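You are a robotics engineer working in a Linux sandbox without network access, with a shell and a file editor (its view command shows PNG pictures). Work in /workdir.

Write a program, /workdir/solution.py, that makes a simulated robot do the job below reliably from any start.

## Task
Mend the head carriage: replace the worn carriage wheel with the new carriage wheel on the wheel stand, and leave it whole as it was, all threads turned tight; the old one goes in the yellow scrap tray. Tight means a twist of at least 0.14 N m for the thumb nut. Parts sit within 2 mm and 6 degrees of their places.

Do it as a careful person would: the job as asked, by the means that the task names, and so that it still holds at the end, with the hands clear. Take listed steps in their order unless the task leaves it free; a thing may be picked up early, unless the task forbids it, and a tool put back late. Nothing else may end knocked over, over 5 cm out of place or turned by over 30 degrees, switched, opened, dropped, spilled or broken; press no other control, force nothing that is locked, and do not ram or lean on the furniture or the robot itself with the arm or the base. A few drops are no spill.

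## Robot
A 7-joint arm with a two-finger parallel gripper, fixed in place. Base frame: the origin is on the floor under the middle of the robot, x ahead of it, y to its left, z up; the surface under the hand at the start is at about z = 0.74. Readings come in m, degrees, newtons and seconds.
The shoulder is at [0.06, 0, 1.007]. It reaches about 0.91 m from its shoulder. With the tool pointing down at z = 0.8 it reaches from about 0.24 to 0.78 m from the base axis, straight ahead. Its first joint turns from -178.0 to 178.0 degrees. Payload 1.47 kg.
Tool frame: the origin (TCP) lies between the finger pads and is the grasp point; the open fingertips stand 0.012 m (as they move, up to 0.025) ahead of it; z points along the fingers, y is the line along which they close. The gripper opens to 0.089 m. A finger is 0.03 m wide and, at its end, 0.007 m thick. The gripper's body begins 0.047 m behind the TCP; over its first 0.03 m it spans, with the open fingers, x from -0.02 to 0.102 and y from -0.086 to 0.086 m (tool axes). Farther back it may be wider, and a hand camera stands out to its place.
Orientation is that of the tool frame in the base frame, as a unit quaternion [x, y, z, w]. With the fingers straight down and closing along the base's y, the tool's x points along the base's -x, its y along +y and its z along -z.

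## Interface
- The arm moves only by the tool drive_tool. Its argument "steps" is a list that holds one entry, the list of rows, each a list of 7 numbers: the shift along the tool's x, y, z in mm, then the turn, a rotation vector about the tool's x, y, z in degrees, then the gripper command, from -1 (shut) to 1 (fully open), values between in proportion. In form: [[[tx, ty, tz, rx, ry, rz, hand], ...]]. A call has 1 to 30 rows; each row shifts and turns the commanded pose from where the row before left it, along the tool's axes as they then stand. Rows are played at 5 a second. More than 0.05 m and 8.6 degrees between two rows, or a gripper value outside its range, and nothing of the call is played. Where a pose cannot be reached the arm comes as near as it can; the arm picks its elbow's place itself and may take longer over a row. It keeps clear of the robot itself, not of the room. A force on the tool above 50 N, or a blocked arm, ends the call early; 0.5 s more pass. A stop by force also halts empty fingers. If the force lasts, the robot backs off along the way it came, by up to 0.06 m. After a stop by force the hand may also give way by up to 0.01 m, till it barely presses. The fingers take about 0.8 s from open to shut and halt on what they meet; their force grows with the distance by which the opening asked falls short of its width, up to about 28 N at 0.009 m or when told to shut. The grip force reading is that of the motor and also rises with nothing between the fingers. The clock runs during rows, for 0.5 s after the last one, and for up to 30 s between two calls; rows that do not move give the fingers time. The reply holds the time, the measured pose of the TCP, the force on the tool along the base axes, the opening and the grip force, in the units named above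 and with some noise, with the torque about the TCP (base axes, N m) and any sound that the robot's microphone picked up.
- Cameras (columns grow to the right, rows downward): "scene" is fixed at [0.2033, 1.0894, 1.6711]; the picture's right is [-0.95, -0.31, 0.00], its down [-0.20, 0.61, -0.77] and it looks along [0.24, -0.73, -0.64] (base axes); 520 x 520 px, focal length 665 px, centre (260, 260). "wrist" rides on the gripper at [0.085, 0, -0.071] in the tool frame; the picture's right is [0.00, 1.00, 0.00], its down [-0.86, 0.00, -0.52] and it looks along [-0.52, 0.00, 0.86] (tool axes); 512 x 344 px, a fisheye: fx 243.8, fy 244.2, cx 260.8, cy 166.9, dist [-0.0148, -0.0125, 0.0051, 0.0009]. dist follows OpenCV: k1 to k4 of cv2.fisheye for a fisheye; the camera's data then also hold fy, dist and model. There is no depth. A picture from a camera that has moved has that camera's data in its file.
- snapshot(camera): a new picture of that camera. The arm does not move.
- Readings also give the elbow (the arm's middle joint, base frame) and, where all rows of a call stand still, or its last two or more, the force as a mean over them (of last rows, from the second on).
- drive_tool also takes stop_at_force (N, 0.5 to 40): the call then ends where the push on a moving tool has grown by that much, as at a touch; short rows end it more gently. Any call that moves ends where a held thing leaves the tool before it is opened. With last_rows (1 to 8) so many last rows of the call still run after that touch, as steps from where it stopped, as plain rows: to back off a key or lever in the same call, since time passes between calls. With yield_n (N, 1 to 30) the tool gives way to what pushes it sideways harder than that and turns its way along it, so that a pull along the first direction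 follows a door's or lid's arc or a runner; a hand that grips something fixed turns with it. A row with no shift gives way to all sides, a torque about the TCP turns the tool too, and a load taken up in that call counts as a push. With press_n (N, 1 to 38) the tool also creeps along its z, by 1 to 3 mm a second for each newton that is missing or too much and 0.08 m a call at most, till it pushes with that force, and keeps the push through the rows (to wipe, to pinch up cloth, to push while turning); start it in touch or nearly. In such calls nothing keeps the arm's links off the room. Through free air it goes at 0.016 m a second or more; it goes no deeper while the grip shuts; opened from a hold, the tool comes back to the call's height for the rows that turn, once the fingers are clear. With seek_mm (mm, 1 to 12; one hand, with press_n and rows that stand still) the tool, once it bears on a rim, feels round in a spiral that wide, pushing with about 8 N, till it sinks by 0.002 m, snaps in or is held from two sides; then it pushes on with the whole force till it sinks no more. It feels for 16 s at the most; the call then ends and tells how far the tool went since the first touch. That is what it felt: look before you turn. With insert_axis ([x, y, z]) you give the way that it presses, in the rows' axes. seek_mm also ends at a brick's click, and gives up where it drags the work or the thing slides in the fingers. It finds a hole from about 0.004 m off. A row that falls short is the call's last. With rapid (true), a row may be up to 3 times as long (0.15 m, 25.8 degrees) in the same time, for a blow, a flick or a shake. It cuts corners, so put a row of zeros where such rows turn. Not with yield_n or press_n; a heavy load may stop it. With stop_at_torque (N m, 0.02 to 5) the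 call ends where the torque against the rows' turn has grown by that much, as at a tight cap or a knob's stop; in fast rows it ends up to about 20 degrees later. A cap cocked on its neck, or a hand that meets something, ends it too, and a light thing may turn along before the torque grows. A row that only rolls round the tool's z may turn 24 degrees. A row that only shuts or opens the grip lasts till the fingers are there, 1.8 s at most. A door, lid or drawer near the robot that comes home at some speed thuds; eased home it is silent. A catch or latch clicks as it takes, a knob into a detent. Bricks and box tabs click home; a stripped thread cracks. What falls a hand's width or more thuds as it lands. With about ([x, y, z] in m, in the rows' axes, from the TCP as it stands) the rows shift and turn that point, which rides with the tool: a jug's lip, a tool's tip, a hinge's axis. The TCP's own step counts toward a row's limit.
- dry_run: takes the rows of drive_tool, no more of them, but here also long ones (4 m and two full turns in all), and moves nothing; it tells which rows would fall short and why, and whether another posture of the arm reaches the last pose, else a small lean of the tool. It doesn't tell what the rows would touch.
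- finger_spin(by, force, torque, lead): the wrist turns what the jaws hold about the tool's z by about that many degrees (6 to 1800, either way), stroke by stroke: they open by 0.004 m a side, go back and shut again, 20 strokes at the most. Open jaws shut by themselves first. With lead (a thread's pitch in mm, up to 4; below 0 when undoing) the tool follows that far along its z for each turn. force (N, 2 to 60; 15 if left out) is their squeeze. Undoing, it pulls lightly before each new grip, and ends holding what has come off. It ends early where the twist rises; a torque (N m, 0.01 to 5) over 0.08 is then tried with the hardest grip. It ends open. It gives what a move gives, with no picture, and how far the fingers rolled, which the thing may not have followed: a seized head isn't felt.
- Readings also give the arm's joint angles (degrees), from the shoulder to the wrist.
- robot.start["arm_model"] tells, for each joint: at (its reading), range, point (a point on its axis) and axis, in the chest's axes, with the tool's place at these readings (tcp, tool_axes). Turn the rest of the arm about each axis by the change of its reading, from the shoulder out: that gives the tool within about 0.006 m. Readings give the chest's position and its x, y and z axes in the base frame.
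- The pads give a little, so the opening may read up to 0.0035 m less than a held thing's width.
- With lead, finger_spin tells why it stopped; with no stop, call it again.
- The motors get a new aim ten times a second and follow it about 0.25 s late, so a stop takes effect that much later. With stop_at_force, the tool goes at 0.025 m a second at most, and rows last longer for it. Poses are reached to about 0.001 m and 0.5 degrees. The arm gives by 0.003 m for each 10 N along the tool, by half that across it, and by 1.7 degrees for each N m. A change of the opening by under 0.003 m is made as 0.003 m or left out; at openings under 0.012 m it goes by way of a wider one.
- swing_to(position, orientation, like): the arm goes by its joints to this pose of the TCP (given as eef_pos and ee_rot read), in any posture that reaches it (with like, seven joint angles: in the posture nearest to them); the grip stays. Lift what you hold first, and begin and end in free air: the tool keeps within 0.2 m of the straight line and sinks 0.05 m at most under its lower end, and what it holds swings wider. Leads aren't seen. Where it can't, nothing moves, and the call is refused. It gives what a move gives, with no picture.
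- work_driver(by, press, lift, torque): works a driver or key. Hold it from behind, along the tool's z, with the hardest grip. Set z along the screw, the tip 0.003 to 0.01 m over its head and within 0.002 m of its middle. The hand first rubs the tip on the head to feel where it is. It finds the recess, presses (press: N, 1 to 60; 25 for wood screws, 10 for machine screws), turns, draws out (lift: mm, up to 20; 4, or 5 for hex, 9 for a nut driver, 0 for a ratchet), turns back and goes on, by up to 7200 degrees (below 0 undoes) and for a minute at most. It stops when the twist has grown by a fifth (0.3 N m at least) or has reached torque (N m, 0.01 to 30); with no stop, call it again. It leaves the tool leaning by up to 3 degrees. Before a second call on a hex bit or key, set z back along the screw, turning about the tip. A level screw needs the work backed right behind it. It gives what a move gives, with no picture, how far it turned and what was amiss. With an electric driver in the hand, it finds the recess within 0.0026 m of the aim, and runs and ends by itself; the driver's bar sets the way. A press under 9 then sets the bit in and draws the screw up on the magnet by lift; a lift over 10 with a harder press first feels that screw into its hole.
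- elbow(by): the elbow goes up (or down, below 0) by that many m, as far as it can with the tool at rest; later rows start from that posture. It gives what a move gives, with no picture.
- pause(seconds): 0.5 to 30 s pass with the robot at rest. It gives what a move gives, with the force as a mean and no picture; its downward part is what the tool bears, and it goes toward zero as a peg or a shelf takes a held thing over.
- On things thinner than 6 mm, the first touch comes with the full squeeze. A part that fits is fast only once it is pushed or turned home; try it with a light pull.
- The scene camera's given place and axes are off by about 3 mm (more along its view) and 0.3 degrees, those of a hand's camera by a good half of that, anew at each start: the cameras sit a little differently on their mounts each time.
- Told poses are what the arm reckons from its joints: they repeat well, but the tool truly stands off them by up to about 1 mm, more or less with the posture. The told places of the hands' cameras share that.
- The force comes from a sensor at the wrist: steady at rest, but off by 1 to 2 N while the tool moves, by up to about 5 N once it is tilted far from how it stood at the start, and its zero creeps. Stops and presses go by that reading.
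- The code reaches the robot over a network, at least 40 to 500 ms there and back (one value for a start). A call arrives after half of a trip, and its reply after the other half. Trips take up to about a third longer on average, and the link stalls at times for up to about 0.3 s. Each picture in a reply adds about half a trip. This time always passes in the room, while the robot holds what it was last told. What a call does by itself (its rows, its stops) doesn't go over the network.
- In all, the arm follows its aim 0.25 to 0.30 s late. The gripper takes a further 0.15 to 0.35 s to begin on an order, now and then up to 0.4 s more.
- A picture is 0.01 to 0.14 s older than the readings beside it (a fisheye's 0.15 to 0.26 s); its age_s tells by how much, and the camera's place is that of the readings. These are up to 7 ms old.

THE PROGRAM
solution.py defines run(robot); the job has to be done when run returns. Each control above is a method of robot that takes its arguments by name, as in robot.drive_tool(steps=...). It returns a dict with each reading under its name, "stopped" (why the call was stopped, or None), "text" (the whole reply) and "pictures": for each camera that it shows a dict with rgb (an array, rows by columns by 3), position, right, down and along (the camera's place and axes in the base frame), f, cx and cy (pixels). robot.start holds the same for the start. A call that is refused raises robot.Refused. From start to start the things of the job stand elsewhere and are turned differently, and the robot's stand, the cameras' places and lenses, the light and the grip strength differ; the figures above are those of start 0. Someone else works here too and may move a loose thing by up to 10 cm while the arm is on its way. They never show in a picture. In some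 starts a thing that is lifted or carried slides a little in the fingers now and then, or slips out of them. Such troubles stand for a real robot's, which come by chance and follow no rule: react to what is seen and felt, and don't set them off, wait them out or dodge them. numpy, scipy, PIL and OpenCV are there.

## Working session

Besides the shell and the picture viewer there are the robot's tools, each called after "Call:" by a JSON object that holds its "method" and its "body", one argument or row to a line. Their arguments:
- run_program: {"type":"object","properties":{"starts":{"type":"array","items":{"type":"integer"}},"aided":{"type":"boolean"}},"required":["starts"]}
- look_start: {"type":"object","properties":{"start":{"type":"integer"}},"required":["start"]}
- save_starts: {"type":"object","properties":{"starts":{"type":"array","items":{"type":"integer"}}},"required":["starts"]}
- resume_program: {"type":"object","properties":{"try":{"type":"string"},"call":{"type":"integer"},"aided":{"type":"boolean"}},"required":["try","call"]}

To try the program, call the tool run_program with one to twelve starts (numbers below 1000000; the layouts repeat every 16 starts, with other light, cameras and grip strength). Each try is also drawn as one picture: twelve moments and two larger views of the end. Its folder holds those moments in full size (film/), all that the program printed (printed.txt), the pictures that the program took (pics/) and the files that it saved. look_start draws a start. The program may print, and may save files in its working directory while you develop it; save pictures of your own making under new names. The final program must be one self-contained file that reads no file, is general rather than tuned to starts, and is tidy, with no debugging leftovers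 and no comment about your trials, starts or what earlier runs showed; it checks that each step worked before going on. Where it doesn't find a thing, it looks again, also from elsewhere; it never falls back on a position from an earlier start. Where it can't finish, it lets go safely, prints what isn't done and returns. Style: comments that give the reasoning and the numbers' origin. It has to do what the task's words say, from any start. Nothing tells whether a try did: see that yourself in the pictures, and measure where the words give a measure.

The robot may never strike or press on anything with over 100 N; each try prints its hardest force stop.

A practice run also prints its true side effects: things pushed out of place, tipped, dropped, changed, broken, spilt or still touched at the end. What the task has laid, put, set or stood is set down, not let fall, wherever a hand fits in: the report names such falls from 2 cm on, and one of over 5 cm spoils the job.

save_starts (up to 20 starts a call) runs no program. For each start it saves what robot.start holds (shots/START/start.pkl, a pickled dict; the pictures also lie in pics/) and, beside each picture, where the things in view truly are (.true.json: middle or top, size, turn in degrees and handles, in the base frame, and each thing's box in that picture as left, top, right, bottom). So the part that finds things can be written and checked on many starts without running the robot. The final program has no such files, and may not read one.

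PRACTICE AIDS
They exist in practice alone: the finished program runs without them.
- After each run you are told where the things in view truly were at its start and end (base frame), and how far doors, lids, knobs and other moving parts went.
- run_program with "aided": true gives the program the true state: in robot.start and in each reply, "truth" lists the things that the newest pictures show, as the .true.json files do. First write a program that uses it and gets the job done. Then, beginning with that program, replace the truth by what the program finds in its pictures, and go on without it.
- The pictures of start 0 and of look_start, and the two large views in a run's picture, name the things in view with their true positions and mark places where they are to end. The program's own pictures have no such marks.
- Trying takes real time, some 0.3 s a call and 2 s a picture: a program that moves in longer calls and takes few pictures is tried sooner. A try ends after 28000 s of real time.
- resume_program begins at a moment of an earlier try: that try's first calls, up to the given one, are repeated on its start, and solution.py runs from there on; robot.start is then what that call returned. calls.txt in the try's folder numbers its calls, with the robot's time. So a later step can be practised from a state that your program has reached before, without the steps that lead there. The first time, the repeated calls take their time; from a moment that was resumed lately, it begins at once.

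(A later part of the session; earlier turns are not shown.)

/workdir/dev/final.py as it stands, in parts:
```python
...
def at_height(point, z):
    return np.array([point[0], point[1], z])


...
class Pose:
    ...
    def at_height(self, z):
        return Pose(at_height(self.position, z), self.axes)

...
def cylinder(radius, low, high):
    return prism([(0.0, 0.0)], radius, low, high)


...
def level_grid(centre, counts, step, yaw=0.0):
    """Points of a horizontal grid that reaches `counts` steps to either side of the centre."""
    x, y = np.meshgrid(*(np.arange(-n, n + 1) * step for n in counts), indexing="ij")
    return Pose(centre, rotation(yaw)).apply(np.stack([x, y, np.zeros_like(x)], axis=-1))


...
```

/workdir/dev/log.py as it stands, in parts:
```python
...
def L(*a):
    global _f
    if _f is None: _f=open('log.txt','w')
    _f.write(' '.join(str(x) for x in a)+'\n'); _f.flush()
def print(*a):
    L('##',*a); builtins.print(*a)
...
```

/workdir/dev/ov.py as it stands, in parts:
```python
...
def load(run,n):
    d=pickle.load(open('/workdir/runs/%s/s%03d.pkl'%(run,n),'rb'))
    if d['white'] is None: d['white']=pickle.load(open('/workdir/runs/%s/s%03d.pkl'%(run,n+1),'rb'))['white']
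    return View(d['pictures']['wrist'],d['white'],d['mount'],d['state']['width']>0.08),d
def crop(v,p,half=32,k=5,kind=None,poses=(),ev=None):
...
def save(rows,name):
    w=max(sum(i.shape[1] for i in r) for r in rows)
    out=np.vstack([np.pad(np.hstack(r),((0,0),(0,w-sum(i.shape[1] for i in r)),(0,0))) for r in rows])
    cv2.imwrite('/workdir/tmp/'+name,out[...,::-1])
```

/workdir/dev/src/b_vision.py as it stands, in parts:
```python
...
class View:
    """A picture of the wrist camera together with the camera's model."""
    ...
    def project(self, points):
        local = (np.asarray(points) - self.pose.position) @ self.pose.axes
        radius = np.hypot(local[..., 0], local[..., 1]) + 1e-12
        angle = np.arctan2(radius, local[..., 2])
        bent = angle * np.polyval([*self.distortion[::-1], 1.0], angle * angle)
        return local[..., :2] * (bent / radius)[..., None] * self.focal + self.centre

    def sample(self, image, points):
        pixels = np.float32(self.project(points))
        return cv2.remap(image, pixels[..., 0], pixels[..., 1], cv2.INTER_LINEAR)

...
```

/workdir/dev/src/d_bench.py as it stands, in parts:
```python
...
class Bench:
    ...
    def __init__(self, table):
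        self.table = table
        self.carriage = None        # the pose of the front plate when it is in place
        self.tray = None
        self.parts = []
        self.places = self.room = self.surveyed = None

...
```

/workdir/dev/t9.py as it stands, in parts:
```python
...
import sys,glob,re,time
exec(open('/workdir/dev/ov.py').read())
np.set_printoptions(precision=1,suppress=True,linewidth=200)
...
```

View /workdir/tmp/a.png

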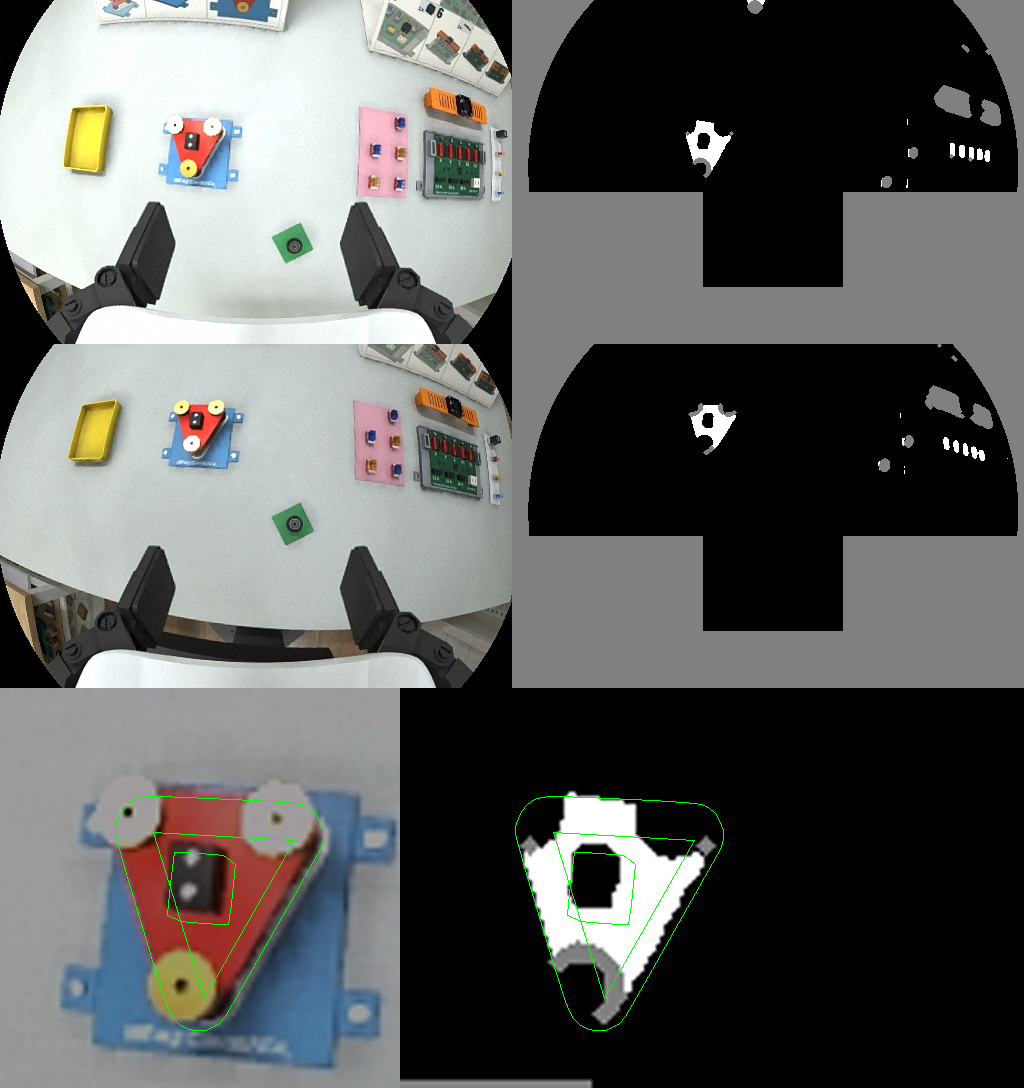

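Call:
{"method": "save_starts", "body": {
  "starts": [1000,1001,1002,1003,1004,1005,1006,1007,1008,1009,1010,1011,1012,1013,1014,1015,1016,1017,1018,1019]
}}

```text
shots/1000: start.pkl, pics/000_scene.true.json, pics/000_wrist.true.json
shots/1001: start.pkl, pics/000_scene.true.json, pics/000_wrist.true.json
shots/1002: start.pkl, pics/000_scene.true.json, pics/000_wrist.true.json
shots/1003: start.pkl, pics/000_scene.true.json, pics/000_wrist.true.json
shots/1004: start.pkl, pics/000_scene.true.json, pics/000_wrist.true.json
shots/1005: start.pkl, pics/000_scene.true.json, pics/000_wrist.true.json
shots/1006: start.pkl, pics/000_scene.true.json, pics/000_wrist.true.json
shots/1007: start.pkl, pics/000_scene.true.json, pics/000_wrist.true.json
shots/1008: start.pkl, pics/000_scene.true.json, pics/000_wrist.true.json
shots/1009: start.pkl, pics/000_scene.true.json, pics/000_wrist.true.json
shots/1010: start.pkl, pics/000_scene.true.json, pics/000_wrist.true.json
shots/1011: start.pkl, pics/000_scene.true.json, pics/000_wrist.true.json
shots/1012: start.pkl, pics/000_scene.true.json, pics/000_wrist.true.json
shots/1013: start.pkl, pics/000_scene.true.json, pics/000_wrist.true.json
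shots/1014: start.pkl, pics/000_scene.true.json, pics/000_wrist.true.json
shots/1015: start.pkl, pics/000_scene.true.json, pics/000_wrist.true.json
shots/1016: start.pkl, pics/000_scene.true.json, pics/000_wrist.true.json
shots/1017: start.pkl, pics/000_scene.true.json, pics/000_wrist.true.json
shots/1018: start.pkl, pics/000_scene.true.json, pics/000_wrist.true.json
shots/1019: start.pkl, pics/000_scene.true.json, pics/000_wrist.true.json
```

```bash
cd /workdir; python3 - <<'E'
import glob,pickle,numpy as np
for r in sorted(glob.glob('runs/019_*')+glob.glob('runs/020_*')):
    fs=sorted(glob.glob(r+'/s*.pkl')); out=[]
    for f in fs:
        d=pickle.load(open(f,'rb')); im=d['pictures']['wrist']['rgb']
        out.append((d['pictures']['wrist']['position'][2],np.median(im[20:190,100:420].reshape(-1,3).mean(1)),np.percentile(im[20:190,60:460].reshape(-1,3).mean(1),80)))
    o=np.array(out); hi=o[:,0]>1.0
    print(r[5:],d['white'],'high %.0f-%.0f'%(o[hi,1].min(),o[hi,1].max()),'low p80 %s'%np.percentile(o[~hi,2],[0,50,100]).round() if (~hi).any() else '')
print(d['pictures']['wrist'].keys())
E
```

```text
019_start10 [179. 182. 160.] high 151-173 low p80 [146. 164. 182.]
019_start12 [176. 178. 169.] high 155-195 low p80 [161. 179. 201.]
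019_start13 [189. 185. 175.] high 151-181 low p80 [144. 164. 181.]
019_start14 [132. 136. 135.] high 118-144 low p80 [121. 136. 155.]
019_start15 [193. 174. 150.] high 146-185 low p80 [136. 168. 191.]
019_start2 [169. 163. 144.] high 144-170 low p80 [139. 157. 176.]
019_start3 [167. 166. 155.] high 146-173 low p80 [145. 164. 185.]
019_start4 [149. 147. 139.] high 134-165 low p80 [125. 152. 170.]
019_start5 [180. 187. 180.] high 154-190 low p80 [150. 177. 197.]
019_start7 [150. 152. 140.] high 119-146 low p80 [108. 132. 151.]
019_start8 [171. 168. 154.] high 146-163 low p80 [135. 154. 177.]
019_start9 [175. 188. 179.] high 165-190 low p80 [155. 180. 196.]
020_start1 [151. 141. 120.] high 122-145 low p80 [115. 132. 149.]
020_start11 [141. 141. 130.] high 121-144 low p80 [113. 129. 146.]
020_start16 [239. 245. 242.] high 159-241 
020_start17 [143. 140. 129.] high 129-153 low p80 [118. 137. 162.]
020_start18 [150. 141. 121.] high 122-141 low p80 [119. 134. 153.]
020_start20 [178. 177. 169.] high 142-171 low p80 [129. 158. 184.]
020_start22 [137. 140. 138.] high 121-142 low p80 [116. 140. 162.]
020_start23 [182. 180. 171.] high 154-182 low p80 [149. 171. 191.]
020_start27 [145. 140. 122.] high 128-148 low p80 [125. 139. 155.]
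020_start29 [200. 189. 173.] high 157-188 low p80 [163. 181. 202.]
020_start31 [129. 109.  91.] high 96-113 low p80 [ 89. 110. 123.]
020_start6 [178. 168. 153.] high 145-174 low p80 [141. 164. 196.]
dict_keys(['position', 'right', 'down', 'along', 'f', 'cx', 'cy', 'fy', 'dist', 'model', 'age_s', 'rgb'])
```

Call:
{"method": "save_starts", "body": {
  "starts": [1020,1021,1022,1023,1024,1025,1026,1027,1028,1029,1030,1031,1032,1033,1034,1035,1036,1037,1038,1039]
}}

```text
shots/1020: start.pkl, pics/000_scene.true.json, pics/000_wrist.true.json
shots/1021: start.pkl, pics/000_scene.true.json, pics/000_wrist.true.json
shots/1022: start.pkl, pics/000_scene.true.json, pics/000_wrist.true.json
shots/1023: start.pkl, pics/000_scene.true.json, pics/000_wrist.true.json
shots/1024: start.pkl, pics/000_scene.true.json, pics/000_wrist.true.json
shots/1025: start.pkl, pics/000_scene.true.json, pics/000_wrist.true.json
shots/1026: start.pkl, pics/000_scene.true.json, pics/000_wrist.true.json
shots/1027: start.pkl, pics/000_scene.true.json, pics/000_wrist.true.json
shots/1028: start.pkl, pics/000_scene.true.json, pics/000_wrist.true.json
shots/1029: start.pkl, pics/000_scene.true.json, pics/000_wrist.true.json
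shots/1030: start.pkl, pics/000_scene.true.json, pics/000_wrist.true.json
shots/1031: start.pkl, pics/000_scene.true.json, pics/000_wrist.true.json
shots/1032: start.pkl, pics/000_scene.true.json, pics/000_wrist.true.json
shots/1033: start.pkl, pics/000_scene.true.json, pics/000_wrist.true.json
shots/1034: start.pkl, pics/000_scene.true.json, pics/000_wrist.true.json
shots/1035: start.pkl, pics/000_scene.true.json, pics/000_wrist.true.json
shots/1036: start.pkl, pics/000_scene.true.json, pics/000_wrist.true.json
shots/1037: start.pkl, pics/000_scene.true.json, pics/000_wrist.true.json
shots/1038: start.pkl, pics/000_scene.true.json, pics/000_wrist.true.json
shots/1039: start.pkl, pics/000_scene.true.json, pics/000_wrist.true.json
```

Call:
{"method": "save_starts", "body": {
  "starts": [1040,1041,1042,1043,1044,1045,1046,1047,1048,1049,1050,1051,1052,1053,1054,1055,1056,1057,1058,1059]
}}

```text
shots/1040: start.pkl, pics/000_scene.true.json, pics/000_wrist.true.json
shots/1041: start.pkl, pics/000_scene.true.json, pics/000_wrist.true.json
shots/1042: start.pkl, pics/000_scene.true.json, pics/000_wrist.true.json
shots/1043: start.pkl, pics/000_scene.true.json, pics/000_wrist.true.json
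shots/1044: start.pkl, pics/000_scene.true.json, pics/000_wrist.true.json
shots/1045: start.pkl, pics/000_scene.true.json, pics/000_wrist.true.json
shots/1046: start.pkl, pics/000_scene.true.json, pics/000_wrist.true.json
shots/1047: start.pkl, pics/000_scene.true.json, pics/000_wrist.true.json
shots/1048: start.pkl, pics/000_scene.true.json, pics/000_wrist.true.json
shots/1049: start.pkl, pics/000_scene.true.json, pics/000_wrist.true.json
shots/1050: start.pkl, pics/000_scene.true.json, pics/000_wrist.true.json
shots/1051: start.pkl, pics/000_scene.true.json, pics/000_wrist.true.json
shots/1052: start.pkl, pics/000_scene.true.json, pics/000_wrist.true.json
shots/1053: start.pkl, pics/000_scene.true.json, pics/000_wrist.true.json
shots/1054: start.pkl, pics/000_scene.true.json, pics/000_wrist.true.json
shots/1055: start.pkl, pics/000_scene.true.json, pics/000_wrist.true.json
shots/1056: start.pkl, pics/000_scene.true.json, pics/000_wrist.true.json
shots/1057: start.pkl, pics/000_scene.true.json, pics/000_wrist.true.json
shots/1058: start.pkl, pics/000_scene.true.json, pics/000_wrist.true.json
shots/1059: start.pkl, pics/000_scene.true.json, pics/000_wrist.true.json
```

Call:
{"method": "save_starts", "body": {
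  "starts": [1060,1061,1062,1063,1064,1065,1066,1067,1068,1069,1070,1071,1072,1073,1074,1075,1076,1077,1078,1079]
}}

```text
shots/1060: start.pkl, pics/000_scene.true.json, pics/000_wrist.true.json
shots/1061: start.pkl, pics/000_scene.true.json, pics/000_wrist.true.json
shots/1062: start.pkl, pics/000_scene.true.json, pics/000_wrist.true.json
shots/1063: start.pkl, pics/000_scene.true.json, pics/000_wrist.true.json
shots/1064: start.pkl, pics/000_scene.true.json, pics/000_wrist.true.json
shots/1065: start.pkl, pics/000_scene.true.json, pics/000_wrist.true.json
shots/1066: start.pkl, pics/000_scene.true.json, pics/000_wrist.true.json
shots/1067: start.pkl, pics/000_scene.true.json, pics/000_wrist.true.json
shots/1068: start.pkl, pics/000_scene.true.json, pics/000_wrist.true.json
shots/1069: start.pkl, pics/000_scene.true.json, pics/000_wrist.true.json
shots/1070: start.pkl, pics/000_scene.true.json, pics/000_wrist.true.json
shots/1071: start.pkl, pics/000_scene.true.json, pics/000_wrist.true.json
shots/1072: start.pkl, pics/000_scene.true.json, pics/000_wrist.true.json
shots/1073: start.pkl, pics/000_scene.true.json, pics/000_wrist.true.json
shots/1074: start.pkl, pics/000_scene.true.json, pics/000_wrist.true.json
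shots/1075: start.pkl, pics/000_scene.true.json, pics/000_wrist.true.json
shots/1076: start.pkl, pics/000_scene.true.json, pics/000_wrist.true.json
shots/1077: start.pkl, pics/000_scene.true.json, pics/000_wrist.true.json
shots/1078: start.pkl, pics/000_scene.true.json, pics/000_wrist.true.json
shots/1079: start.pkl, pics/000_scene.true.json, pics/000_wrist.true.json
```

Call:
{"method": "save_starts", "body": {
  "starts": [1080,1081,1082,1083,1084,1085,1086,1087,1088,1089,1090,1091,1092,1093,1094,1095,1096,1097,1098,16]
}}

```text
shots/1080: start.pkl, pics/000_scene.true.json, pics/000_wrist.true.json
shots/1081: start.pkl, pics/000_scene.true.json, pics/000_wrist.true.json
shots/1082: start.pkl, pics/000_scene.true.json, pics/000_wrist.true.json
shots/1083: start.pkl, pics/000_scene.true.json, pics/000_wrist.true.json
shots/1084: start.pkl, pics/000_scene.true.json, pics/000_wrist.true.json
shots/1085: start.pkl, pics/000_scene.true.json, pics/000_wrist.true.json
shots/1086: start.pkl, pics/000_scene.true.json, pics/000_wrist.true.json
shots/1087: start.pkl, pics/000_scene.true.json, pics/000_wrist.true.json
shots/1088: start.pkl, pics/000_scene.true.json, pics/000_wrist.true.json
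shots/1089: start.pkl, pics/000_scene.true.json, pics/000_wrist.true.json
shots/1090: start.pkl, pics/000_scene.true.json, pics/000_wrist.true.json
shots/1091: start.pkl, pics/000_scene.true.json, pics/000_wrist.true.json
shots/1092: start.pkl, pics/000_scene.true.json, pics/000_wrist.true.json
shots/1093: start.pkl, pics/000_scene.true.json, pics/000_wrist.true.json
shots/1094: start.pkl, pics/000_scene.true.json, pics/000_wrist.true.json
shots/1095: start.pkl, pics/000_scene.true.json, pics/000_wrist.true.json
shots/1096: start.pkl, pics/000_scene.true.json, pics/000_wrist.true.json
shots/1097: start.pkl, pics/000_scene.true.json, pics/000_wrist.true.json
shots/1098: start.pkl, pics/000_scene.true.json, pics/000_wrist.true.json
shots/16: start.pkl, pics/000_scene.true.json, pics/000_wrist.true.json
```

```bash
cd /workdir; cat > dev/t13.py <<'E'
import glob,pickle,json,os
exec(open('/workdir/dev/ov.py').read())
R=[]
for d in glob.glob('shots/*/'):
    s=int(d.split('/')[1]); st=pickle.load(open(d+'start.pkl','rb')); pic=st['pictures']['wrist']; im=pic['rgb']
    tr=json.load(open(d+'pics/000_wrist.true.json')); tr=tr if isinstance(tr,list) else tr['things']
    w=np.median(im[30:190,100:420].reshape(-1,3),axis=0)
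    g=np.float32(im).mean(2); hp=g-cv2.GaussianBlur(g,(0,0),2); noise=1.48*np.median(abs(hp[30:190,100:420]))
    gx=np.hypot(*np.gradient(cv2.GaussianBlur(g,(0,0),0.5))); gs=np.hypot(*np.gradient(cv2.GaussianBlur(g,(0,0),2.5)))
    sharp=np.percentile(gx[20:250,60:450],99.5)/np.percentile(gs[20:250,60:450],99.5)
    pl=[t for t in tr if t['name']=='front plate']
    v=View(pic,w,np.zeros(6),True)
    c=crop(v,pl[0]['centre'],28,2) if pl else np.zeros((112,112,3),np.uint8)
    if pl:
        u=v.project(np.array(pl[0]['centre'])).round().astype(int); c=cv2.resize(cv2.copyMakeBorder(np.uint8(im),50,50,50,50,0)[u[1]+22:u[1]+78,u[0]+22:u[0]+78],None,fx=2,fy=2,interpolation=cv2.INTER_CUBIC)
    c=c.copy(); cv2.putText(c,str(s),(1,10),0,0.38,(255,0,255),1)
    R.append((w.mean(),s,w,noise,sharp,c))
R.sort(key=lambda r:r[0])
print('dark',[(r[1],round(r[0])) for r in R[:10]]); print('bright',[(r[1],round(r[0])) for r in R[-14:]])
for nm,k in (('R/B',lambda r:r[2][0]/r[2][2]),('G',lambda r:r[2][1]*2/(r[2][0]+r[2][2])),('noise',lambda r:r[3]/r[0]*100),('sharp',lambda r:r[4])):
    Q=sorted(R,key=k); print(nm,[(r[1],round(float(k(r)),2)) for r in Q[:5]+Q[-5:]])
cs=[r[5] for r in R]; save([cs[i:i+12] for i in range(0,len(cs),12)],'a.png')
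E
python3 dev/t13.py
```

```text
dark [(1078, 67), (1042, 68), (1075, 70), (1026, 70), (1040, 80), (5, 80), (1074, 94), (1096, 113), (1087, 115), (1007, 116)]
bright [(1043, 175), (1000, 175), (1005, 175), (13, 177), (1024, 178), (1058, 179), (1025, 179), (12, 180), (1001, 182), (1088, 184), (1072, 187), (1051, 197), (16, 206), (1023, 243)]
R/B [(1046, 0.92), (14, 0.96), (9, 0.96), (1053, 0.98), (1090, 0.99), (1074, 1.47), (1075, 1.49), (1042, 1.6), (1078, 1.66), (1026, 1.8)]
G [(1056, 0.99), (1051, 1.0), (1026, 1.0), (1087, 1.0), (1078, 1.01), (1059, 1.06), (1046, 1.06), (1074, 1.07), (9, 1.07), (10, 1.08)]
noise [(1023, 0.27), (1024, 0.35), (1082, 0.38), (1064, 0.38), (9, 0.42), (1042, 2.2), (1078, 2.54), (1075, 3.3), (1026, 3.67), (5, 3.68)]
sharp [(1045, 1.78), (15, 1.81), (1057, 1.82), (1064, 1.83), (1033, 1.83), (0, 2.78), (1096, 2.79), (1062, 2.82), (1017, 2.9), (1019, 3.06)]
```

View /workdir/tmp/a.png

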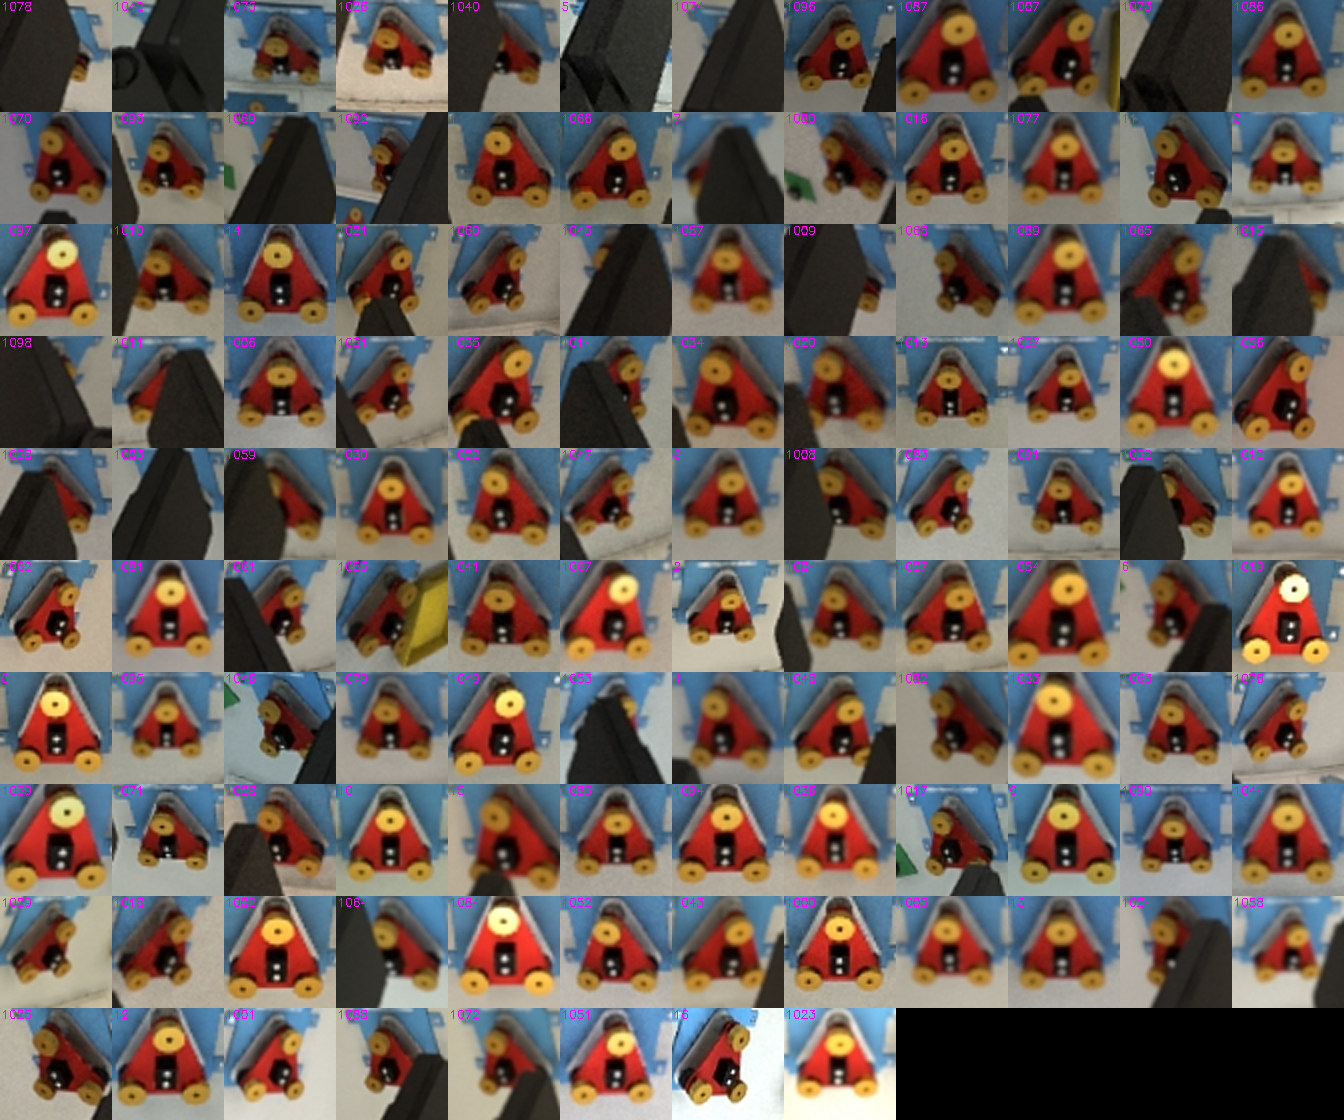

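```bash
cd /workdir; cat > dev/t14.py <<'E'
import glob,pickle,json,os
exec(open('/workdir/dev/ov.py').read())
R=[]
for d in glob.glob('shots/*/'):
    s=int(d.split('/')[1]); st=pickle.load(open(d+'start.pkl','rb')); pic=st['pictures']['wrist']; im=np.float32(pic['rgb'])
    tr=json.load(open(d+'pics/000_wrist.true.json')); tr=tr if isinstance(tr,list) else tr['things']
    pl=[t for t in tr if t['name']=='front plate']
    if not pl: continue
    v=View(pic,np.ones(3),np.zeros(6),True)
    g=level_grid(at_height(np.array(pl[0]['centre'])-[0.12,0,0],0.74),(10,40),0.004)
    ok=v.sample(v.seen,g)>0.9
    if ok.sum()<100: continue
    w=np.median(v.sample(im,g)[ok],axis=0)
    gr=im.mean(2); hp=gr-cv2.GaussianBlur(gr,(0,0),2); noise=1.48*np.median(abs(v.sample(hp,g)[ok]))
    R.append((w.mean(),s,w,noise))
R.sort(key=lambda r:r[0]); print(len(R))
print('dark',[(r[1],round(r[0])) for r in R[:10]]); print('bright',[(r[1],r[2].round().tolist()) for r in R[-10:]])
for nm,k in (('R/B',lambda r:r[2][0]/r[2][2]),('G',lambda r:r[2][1]*2/(r[2][0]+r[2][2])),('noise',lambda r:r[3]/r[0]*100)):
    Q=sorted(R,key=k); print(nm,[(r[1],round(float(k(r)),2)) for r in Q[:4]+Q[-5:]])
E
python3 dev/t14.py; python3 - <<'E'
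import pickle,numpy as np,cv2
ims=[np.uint8(pickle.load(open(f'/workdir/shots/{s}/start.pkl','rb'))['pictures']['wrist']['rgb']) for s in (1023,1019,1051,1026,1075,1087)]
cv2.imwrite('/workdir/tmp/a.png',np.vstack([np.hstack(ims[:3]),np.hstack(ims[3:])])[...,::-1])
E
```

```text
115
dark [(1007, 116), (1087, 116), (1096, 117), (1070, 120), (1086, 123), (1, 129), (1066, 132), (1092, 133), (1077, 133), (1073, 134)]
bright [(1029, [194.0, 189.0, 163.0]), (1026, [201.0, 185.0, 160.0]), (1043, [197.0, 188.0, 163.0]), (1064, [183.0, 189.0, 179.0]), (5, [190.0, 198.0, 190.0]), (1058, [206.0, 202.0, 188.0]), (1001, [206.0, 204.0, 192.0]), (1051, [207.0, 203.0, 201.0]), (16, [235.0, 244.0, 240.0]), (1023, [255.0, 254.0, 230.0])]
R/B [(1046, 0.91), (1075, 0.95), (14, 0.96), (9, 0.96), (1021, 1.25), (1062, 1.25), (1, 1.25), (1026, 1.25), (1034, 1.3)]
G [(1056, 1.0), (1051, 1.0), (1009, 1.01), (1090, 1.01), (1093, 1.06), (1046, 1.06), (1029, 1.06), (9, 1.07), (10, 1.08)]
noise [(1023, 0.17), (1001, 0.25), (1064, 0.25), (9, 0.3), (1060, 1.14), (1080, 1.15), (1057, 1.19), (1073, 1.41), (1, 1.44)]
```

View /workdir/tmp/a.png

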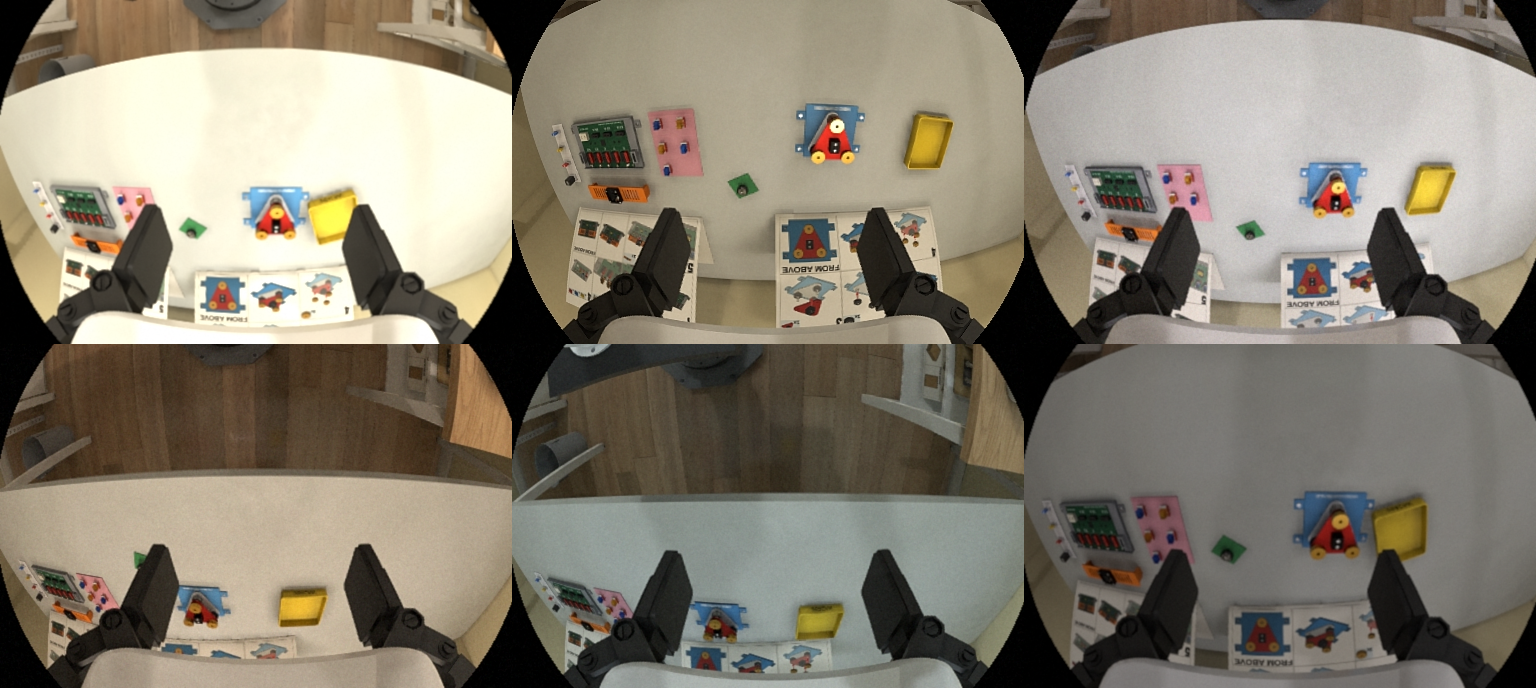

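```bash
cd /workdir; cat > dev/t15.py <<'E'
import glob,pickle
exec(open('/workdir/dev/ov.py').read())
S=[];Y=[]
def own_white(im,seen):
    px=im[seen>0]; return np.median(px[(px.min(1)>0.6*px.max(1))&(px.mean(1)>60)],axis=0)
W=[]
for r in sorted(glob.glob('runs/019_*')+glob.glob('runs/020_*')):
    ws=[]
    for n in range(1,len(glob.glob(r+'/s*.pkl'))+1,2):
        v,d=load(r[5:],n); im=np.float32(d['pictures']['wrist']['rgb']); w=own_white(im,v.seen); ws.append(w/d['white'])
        for t in d['truth'] or []:
            if t['name']=='thumb nut' and t['tilt']<3 and n>7: pts=np.array(t['centre'])+cylinder(0.007,0.007,0.007); L=S
            elif t['name']=='scrap tray': pts=np.array(t['centre'])+cylinder(0.03,-0.008,-0.008); L=Y
            else: continue
            if v.sample(v.seen,[pts]).min()<1: continue
            c=np.median(v.sample(im,[pts])[0],axis=0); h=cv2.cvtColor(np.float32([[c/w]]),cv2.COLOR_RGB2HSV)[0,0]
            L.append([c[0],*h])
    ws=np.array(ws); print(r[5:],'gain',np.percentile(ws.mean(1),[0,50,100]).round(2),'R/B',np.percentile(ws[:,0]/ws[:,2],[0,50,100]).round(3),'G/B',np.percentile(ws[:,1]/ws[:,2],[0,100]).round(3))
for nm,L in(('nut',S),('tray',Y)):
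    A=np.array(L); print(nm)
    for lo,hi in zip([0,80,120,160,190,210,225,240,250],[80,120,160,190,210,225,240,250,256]):
        B=A[(A[:,0]>=lo)&(A[:,0]<hi)]
        if len(B): print(lo,len(B),'hue',np.percentile(B[:,1],[2,50,98]).round(1),'sat',np.percentile(B[:,2],[2,50,98]).round(2),'val',np.percentile(B[:,3],[2,50,98]).round(2))
E
python3 dev/t15.py
```

```text
019_start10 gain [0.83 0.92 1.01] R/B [0.983 0.996 1.011] G/B [0.993 1.017]
019_start12 gain [0.85 0.97 1.11] R/B [0.983 1.004 1.06 ] G/B [0.993 1.03 ]
019_start13 gain [0.75 0.87 0.99] R/B [0.988 1.005 1.032] G/B [0.996 1.027]
019_start14 gain [0.86 0.98 1.11] R/B [0.968 0.987 1.005] G/B [0.985 1.01 ]
019_start15 gain [0.77 0.94 1.07] R/B [0.949 0.968 0.996] G/B [0.98  1.011]
019_start2 gain [0.83 0.93 1.07] R/B [0.991 1.005 1.04 ] G/B [0.99  1.033]
019_start3 gain [0.83 0.96 1.07] R/B [0.974 0.994 1.011] G/B [0.984 1.022]
019_start4 gain [0.91 1.01 1.12] R/B [0.981 1.    1.024] G/B [0.987 1.02 ]
019_start5 gain [0.76 0.91 1.05] R/B [0.981 1.    1.044] G/B [0.992 1.02 ]
019_start7 gain [0.77 0.87 0.99] R/B [0.978 1.006 1.033] G/B [0.987 1.021]
019_start8 gain [0.77 0.9  1.  ] R/B [0.992 1.008 1.103] G/B [0.991 1.027]
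019_start9 gain [0.8  0.94 1.04] R/B [0.973 0.989 1.006] G/B [0.993 1.015]
020_start1 gain [0.78 0.91 1.06] R/B [0.983 0.993 1.028] G/B [0.989 1.018]
020_start11 gain [0.78 0.92 1.06] R/B [0.975 0.998 1.062] G/B [0.991 1.036]
020_start16 gain [0.95 0.97 0.98] R/B [0.996 0.997 0.999] G/B [1.004 1.009]
020_start17 gain [0.8  0.97 1.11] R/B [0.977 0.998 1.038] G/B [0.991 1.034]
020_start18 gain [0.81 0.93 1.08] R/B [0.997 1.01  1.048] G/B [0.998 1.035]
020_start20 gain [0.7  0.86 1.  ] R/B [0.973 0.995 1.017] G/B [0.988 1.023]
020_start22 gain [0.77 0.95 1.12] R/B [0.984 0.999 1.026] G/B [0.992 1.018]
020_start23 gain [0.8  0.92 1.03] R/B [0.985 1.002 1.022] G/B [0.984 1.014]
020_start27 gain [0.85 0.99 1.1 ] R/B [0.979 0.995 1.085] G/B [0.993 1.02 ]
020_start29 gain [0.8  0.91 1.  ] R/B [0.991 1.004 1.026] G/B [0.992 1.016]
020_start31 gain [0.8  0.95 1.07] R/B [0.929 0.948 0.963] G/B [0.975 1.006]
020_start6 gain [0.78 0.94 1.06] R/B [0.988 1.    1.019] G/B [0.993 1.021]
nut
0 40 hue [37.3 38.4 39.5] sat [0.76 0.82 0.85] val [0.48 0.62 0.75]
80 519 hue [37.1 38.1 39.4] sat [0.71 0.76 0.81] val [0.52 0.72 0.93]
120 564 hue [36.9 38.1 39.6] sat [0.66 0.72 0.77] val [0.69 0.88 1.2 ]
160 201 hue [37.5 39.6 41.3] sat [0.63 0.67 0.72] val [0.92 1.1  1.63]
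190 102 hue [39.2 40.1 41.9] sat [0.61 0.65 0.69] val [1.07 1.31 1.75]
210 82 hue [39.5 40.4 64. ] sat [0.21 0.64 0.68] val [1.11 1.4  1.91]
225 94 hue [ 40.2  50.8 266.7] sat [0.03 0.44 0.67] val [1.29 1.52 2.01]
240 71 hue [ 40.8  53.6 272.1] sat [0.03 0.35 0.64] val [1.32 1.65 2.12]
250 207 hue [ 42.5  61.3 312.6] sat [0.02 0.29 0.6 ] val [1.35 1.56 1.87]
tray
80 5 hue [46.6 46.8 47.9] sat [0.74 0.82 0.83] val [0.9  0.99 1.1 ]
120 143 hue [46.  47.4 48.4] sat [0.68 0.75 0.81] val [0.95 1.12 1.28]
160 183 hue [47.1 47.9 48.6] sat [0.67 0.74 0.78] val [0.98 1.14 1.29]
190 100 hue [47.2 47.9 48.5] sat [0.67 0.73 0.78] val [1.05 1.16 1.3 ]
210 28 hue [46.8 47.8 48.4] sat [0.64 0.73 0.78] val [1.13 1.17 1.31]
225 8 hue [47.6 47.9 48.4] sat [0.7  0.73 0.76] val [1.14 1.2  1.23]
250 2 hue [52.1 53.5 54.9] sat [0.63 0.67 0.7 ] val [1.09 1.11 1.12]
```

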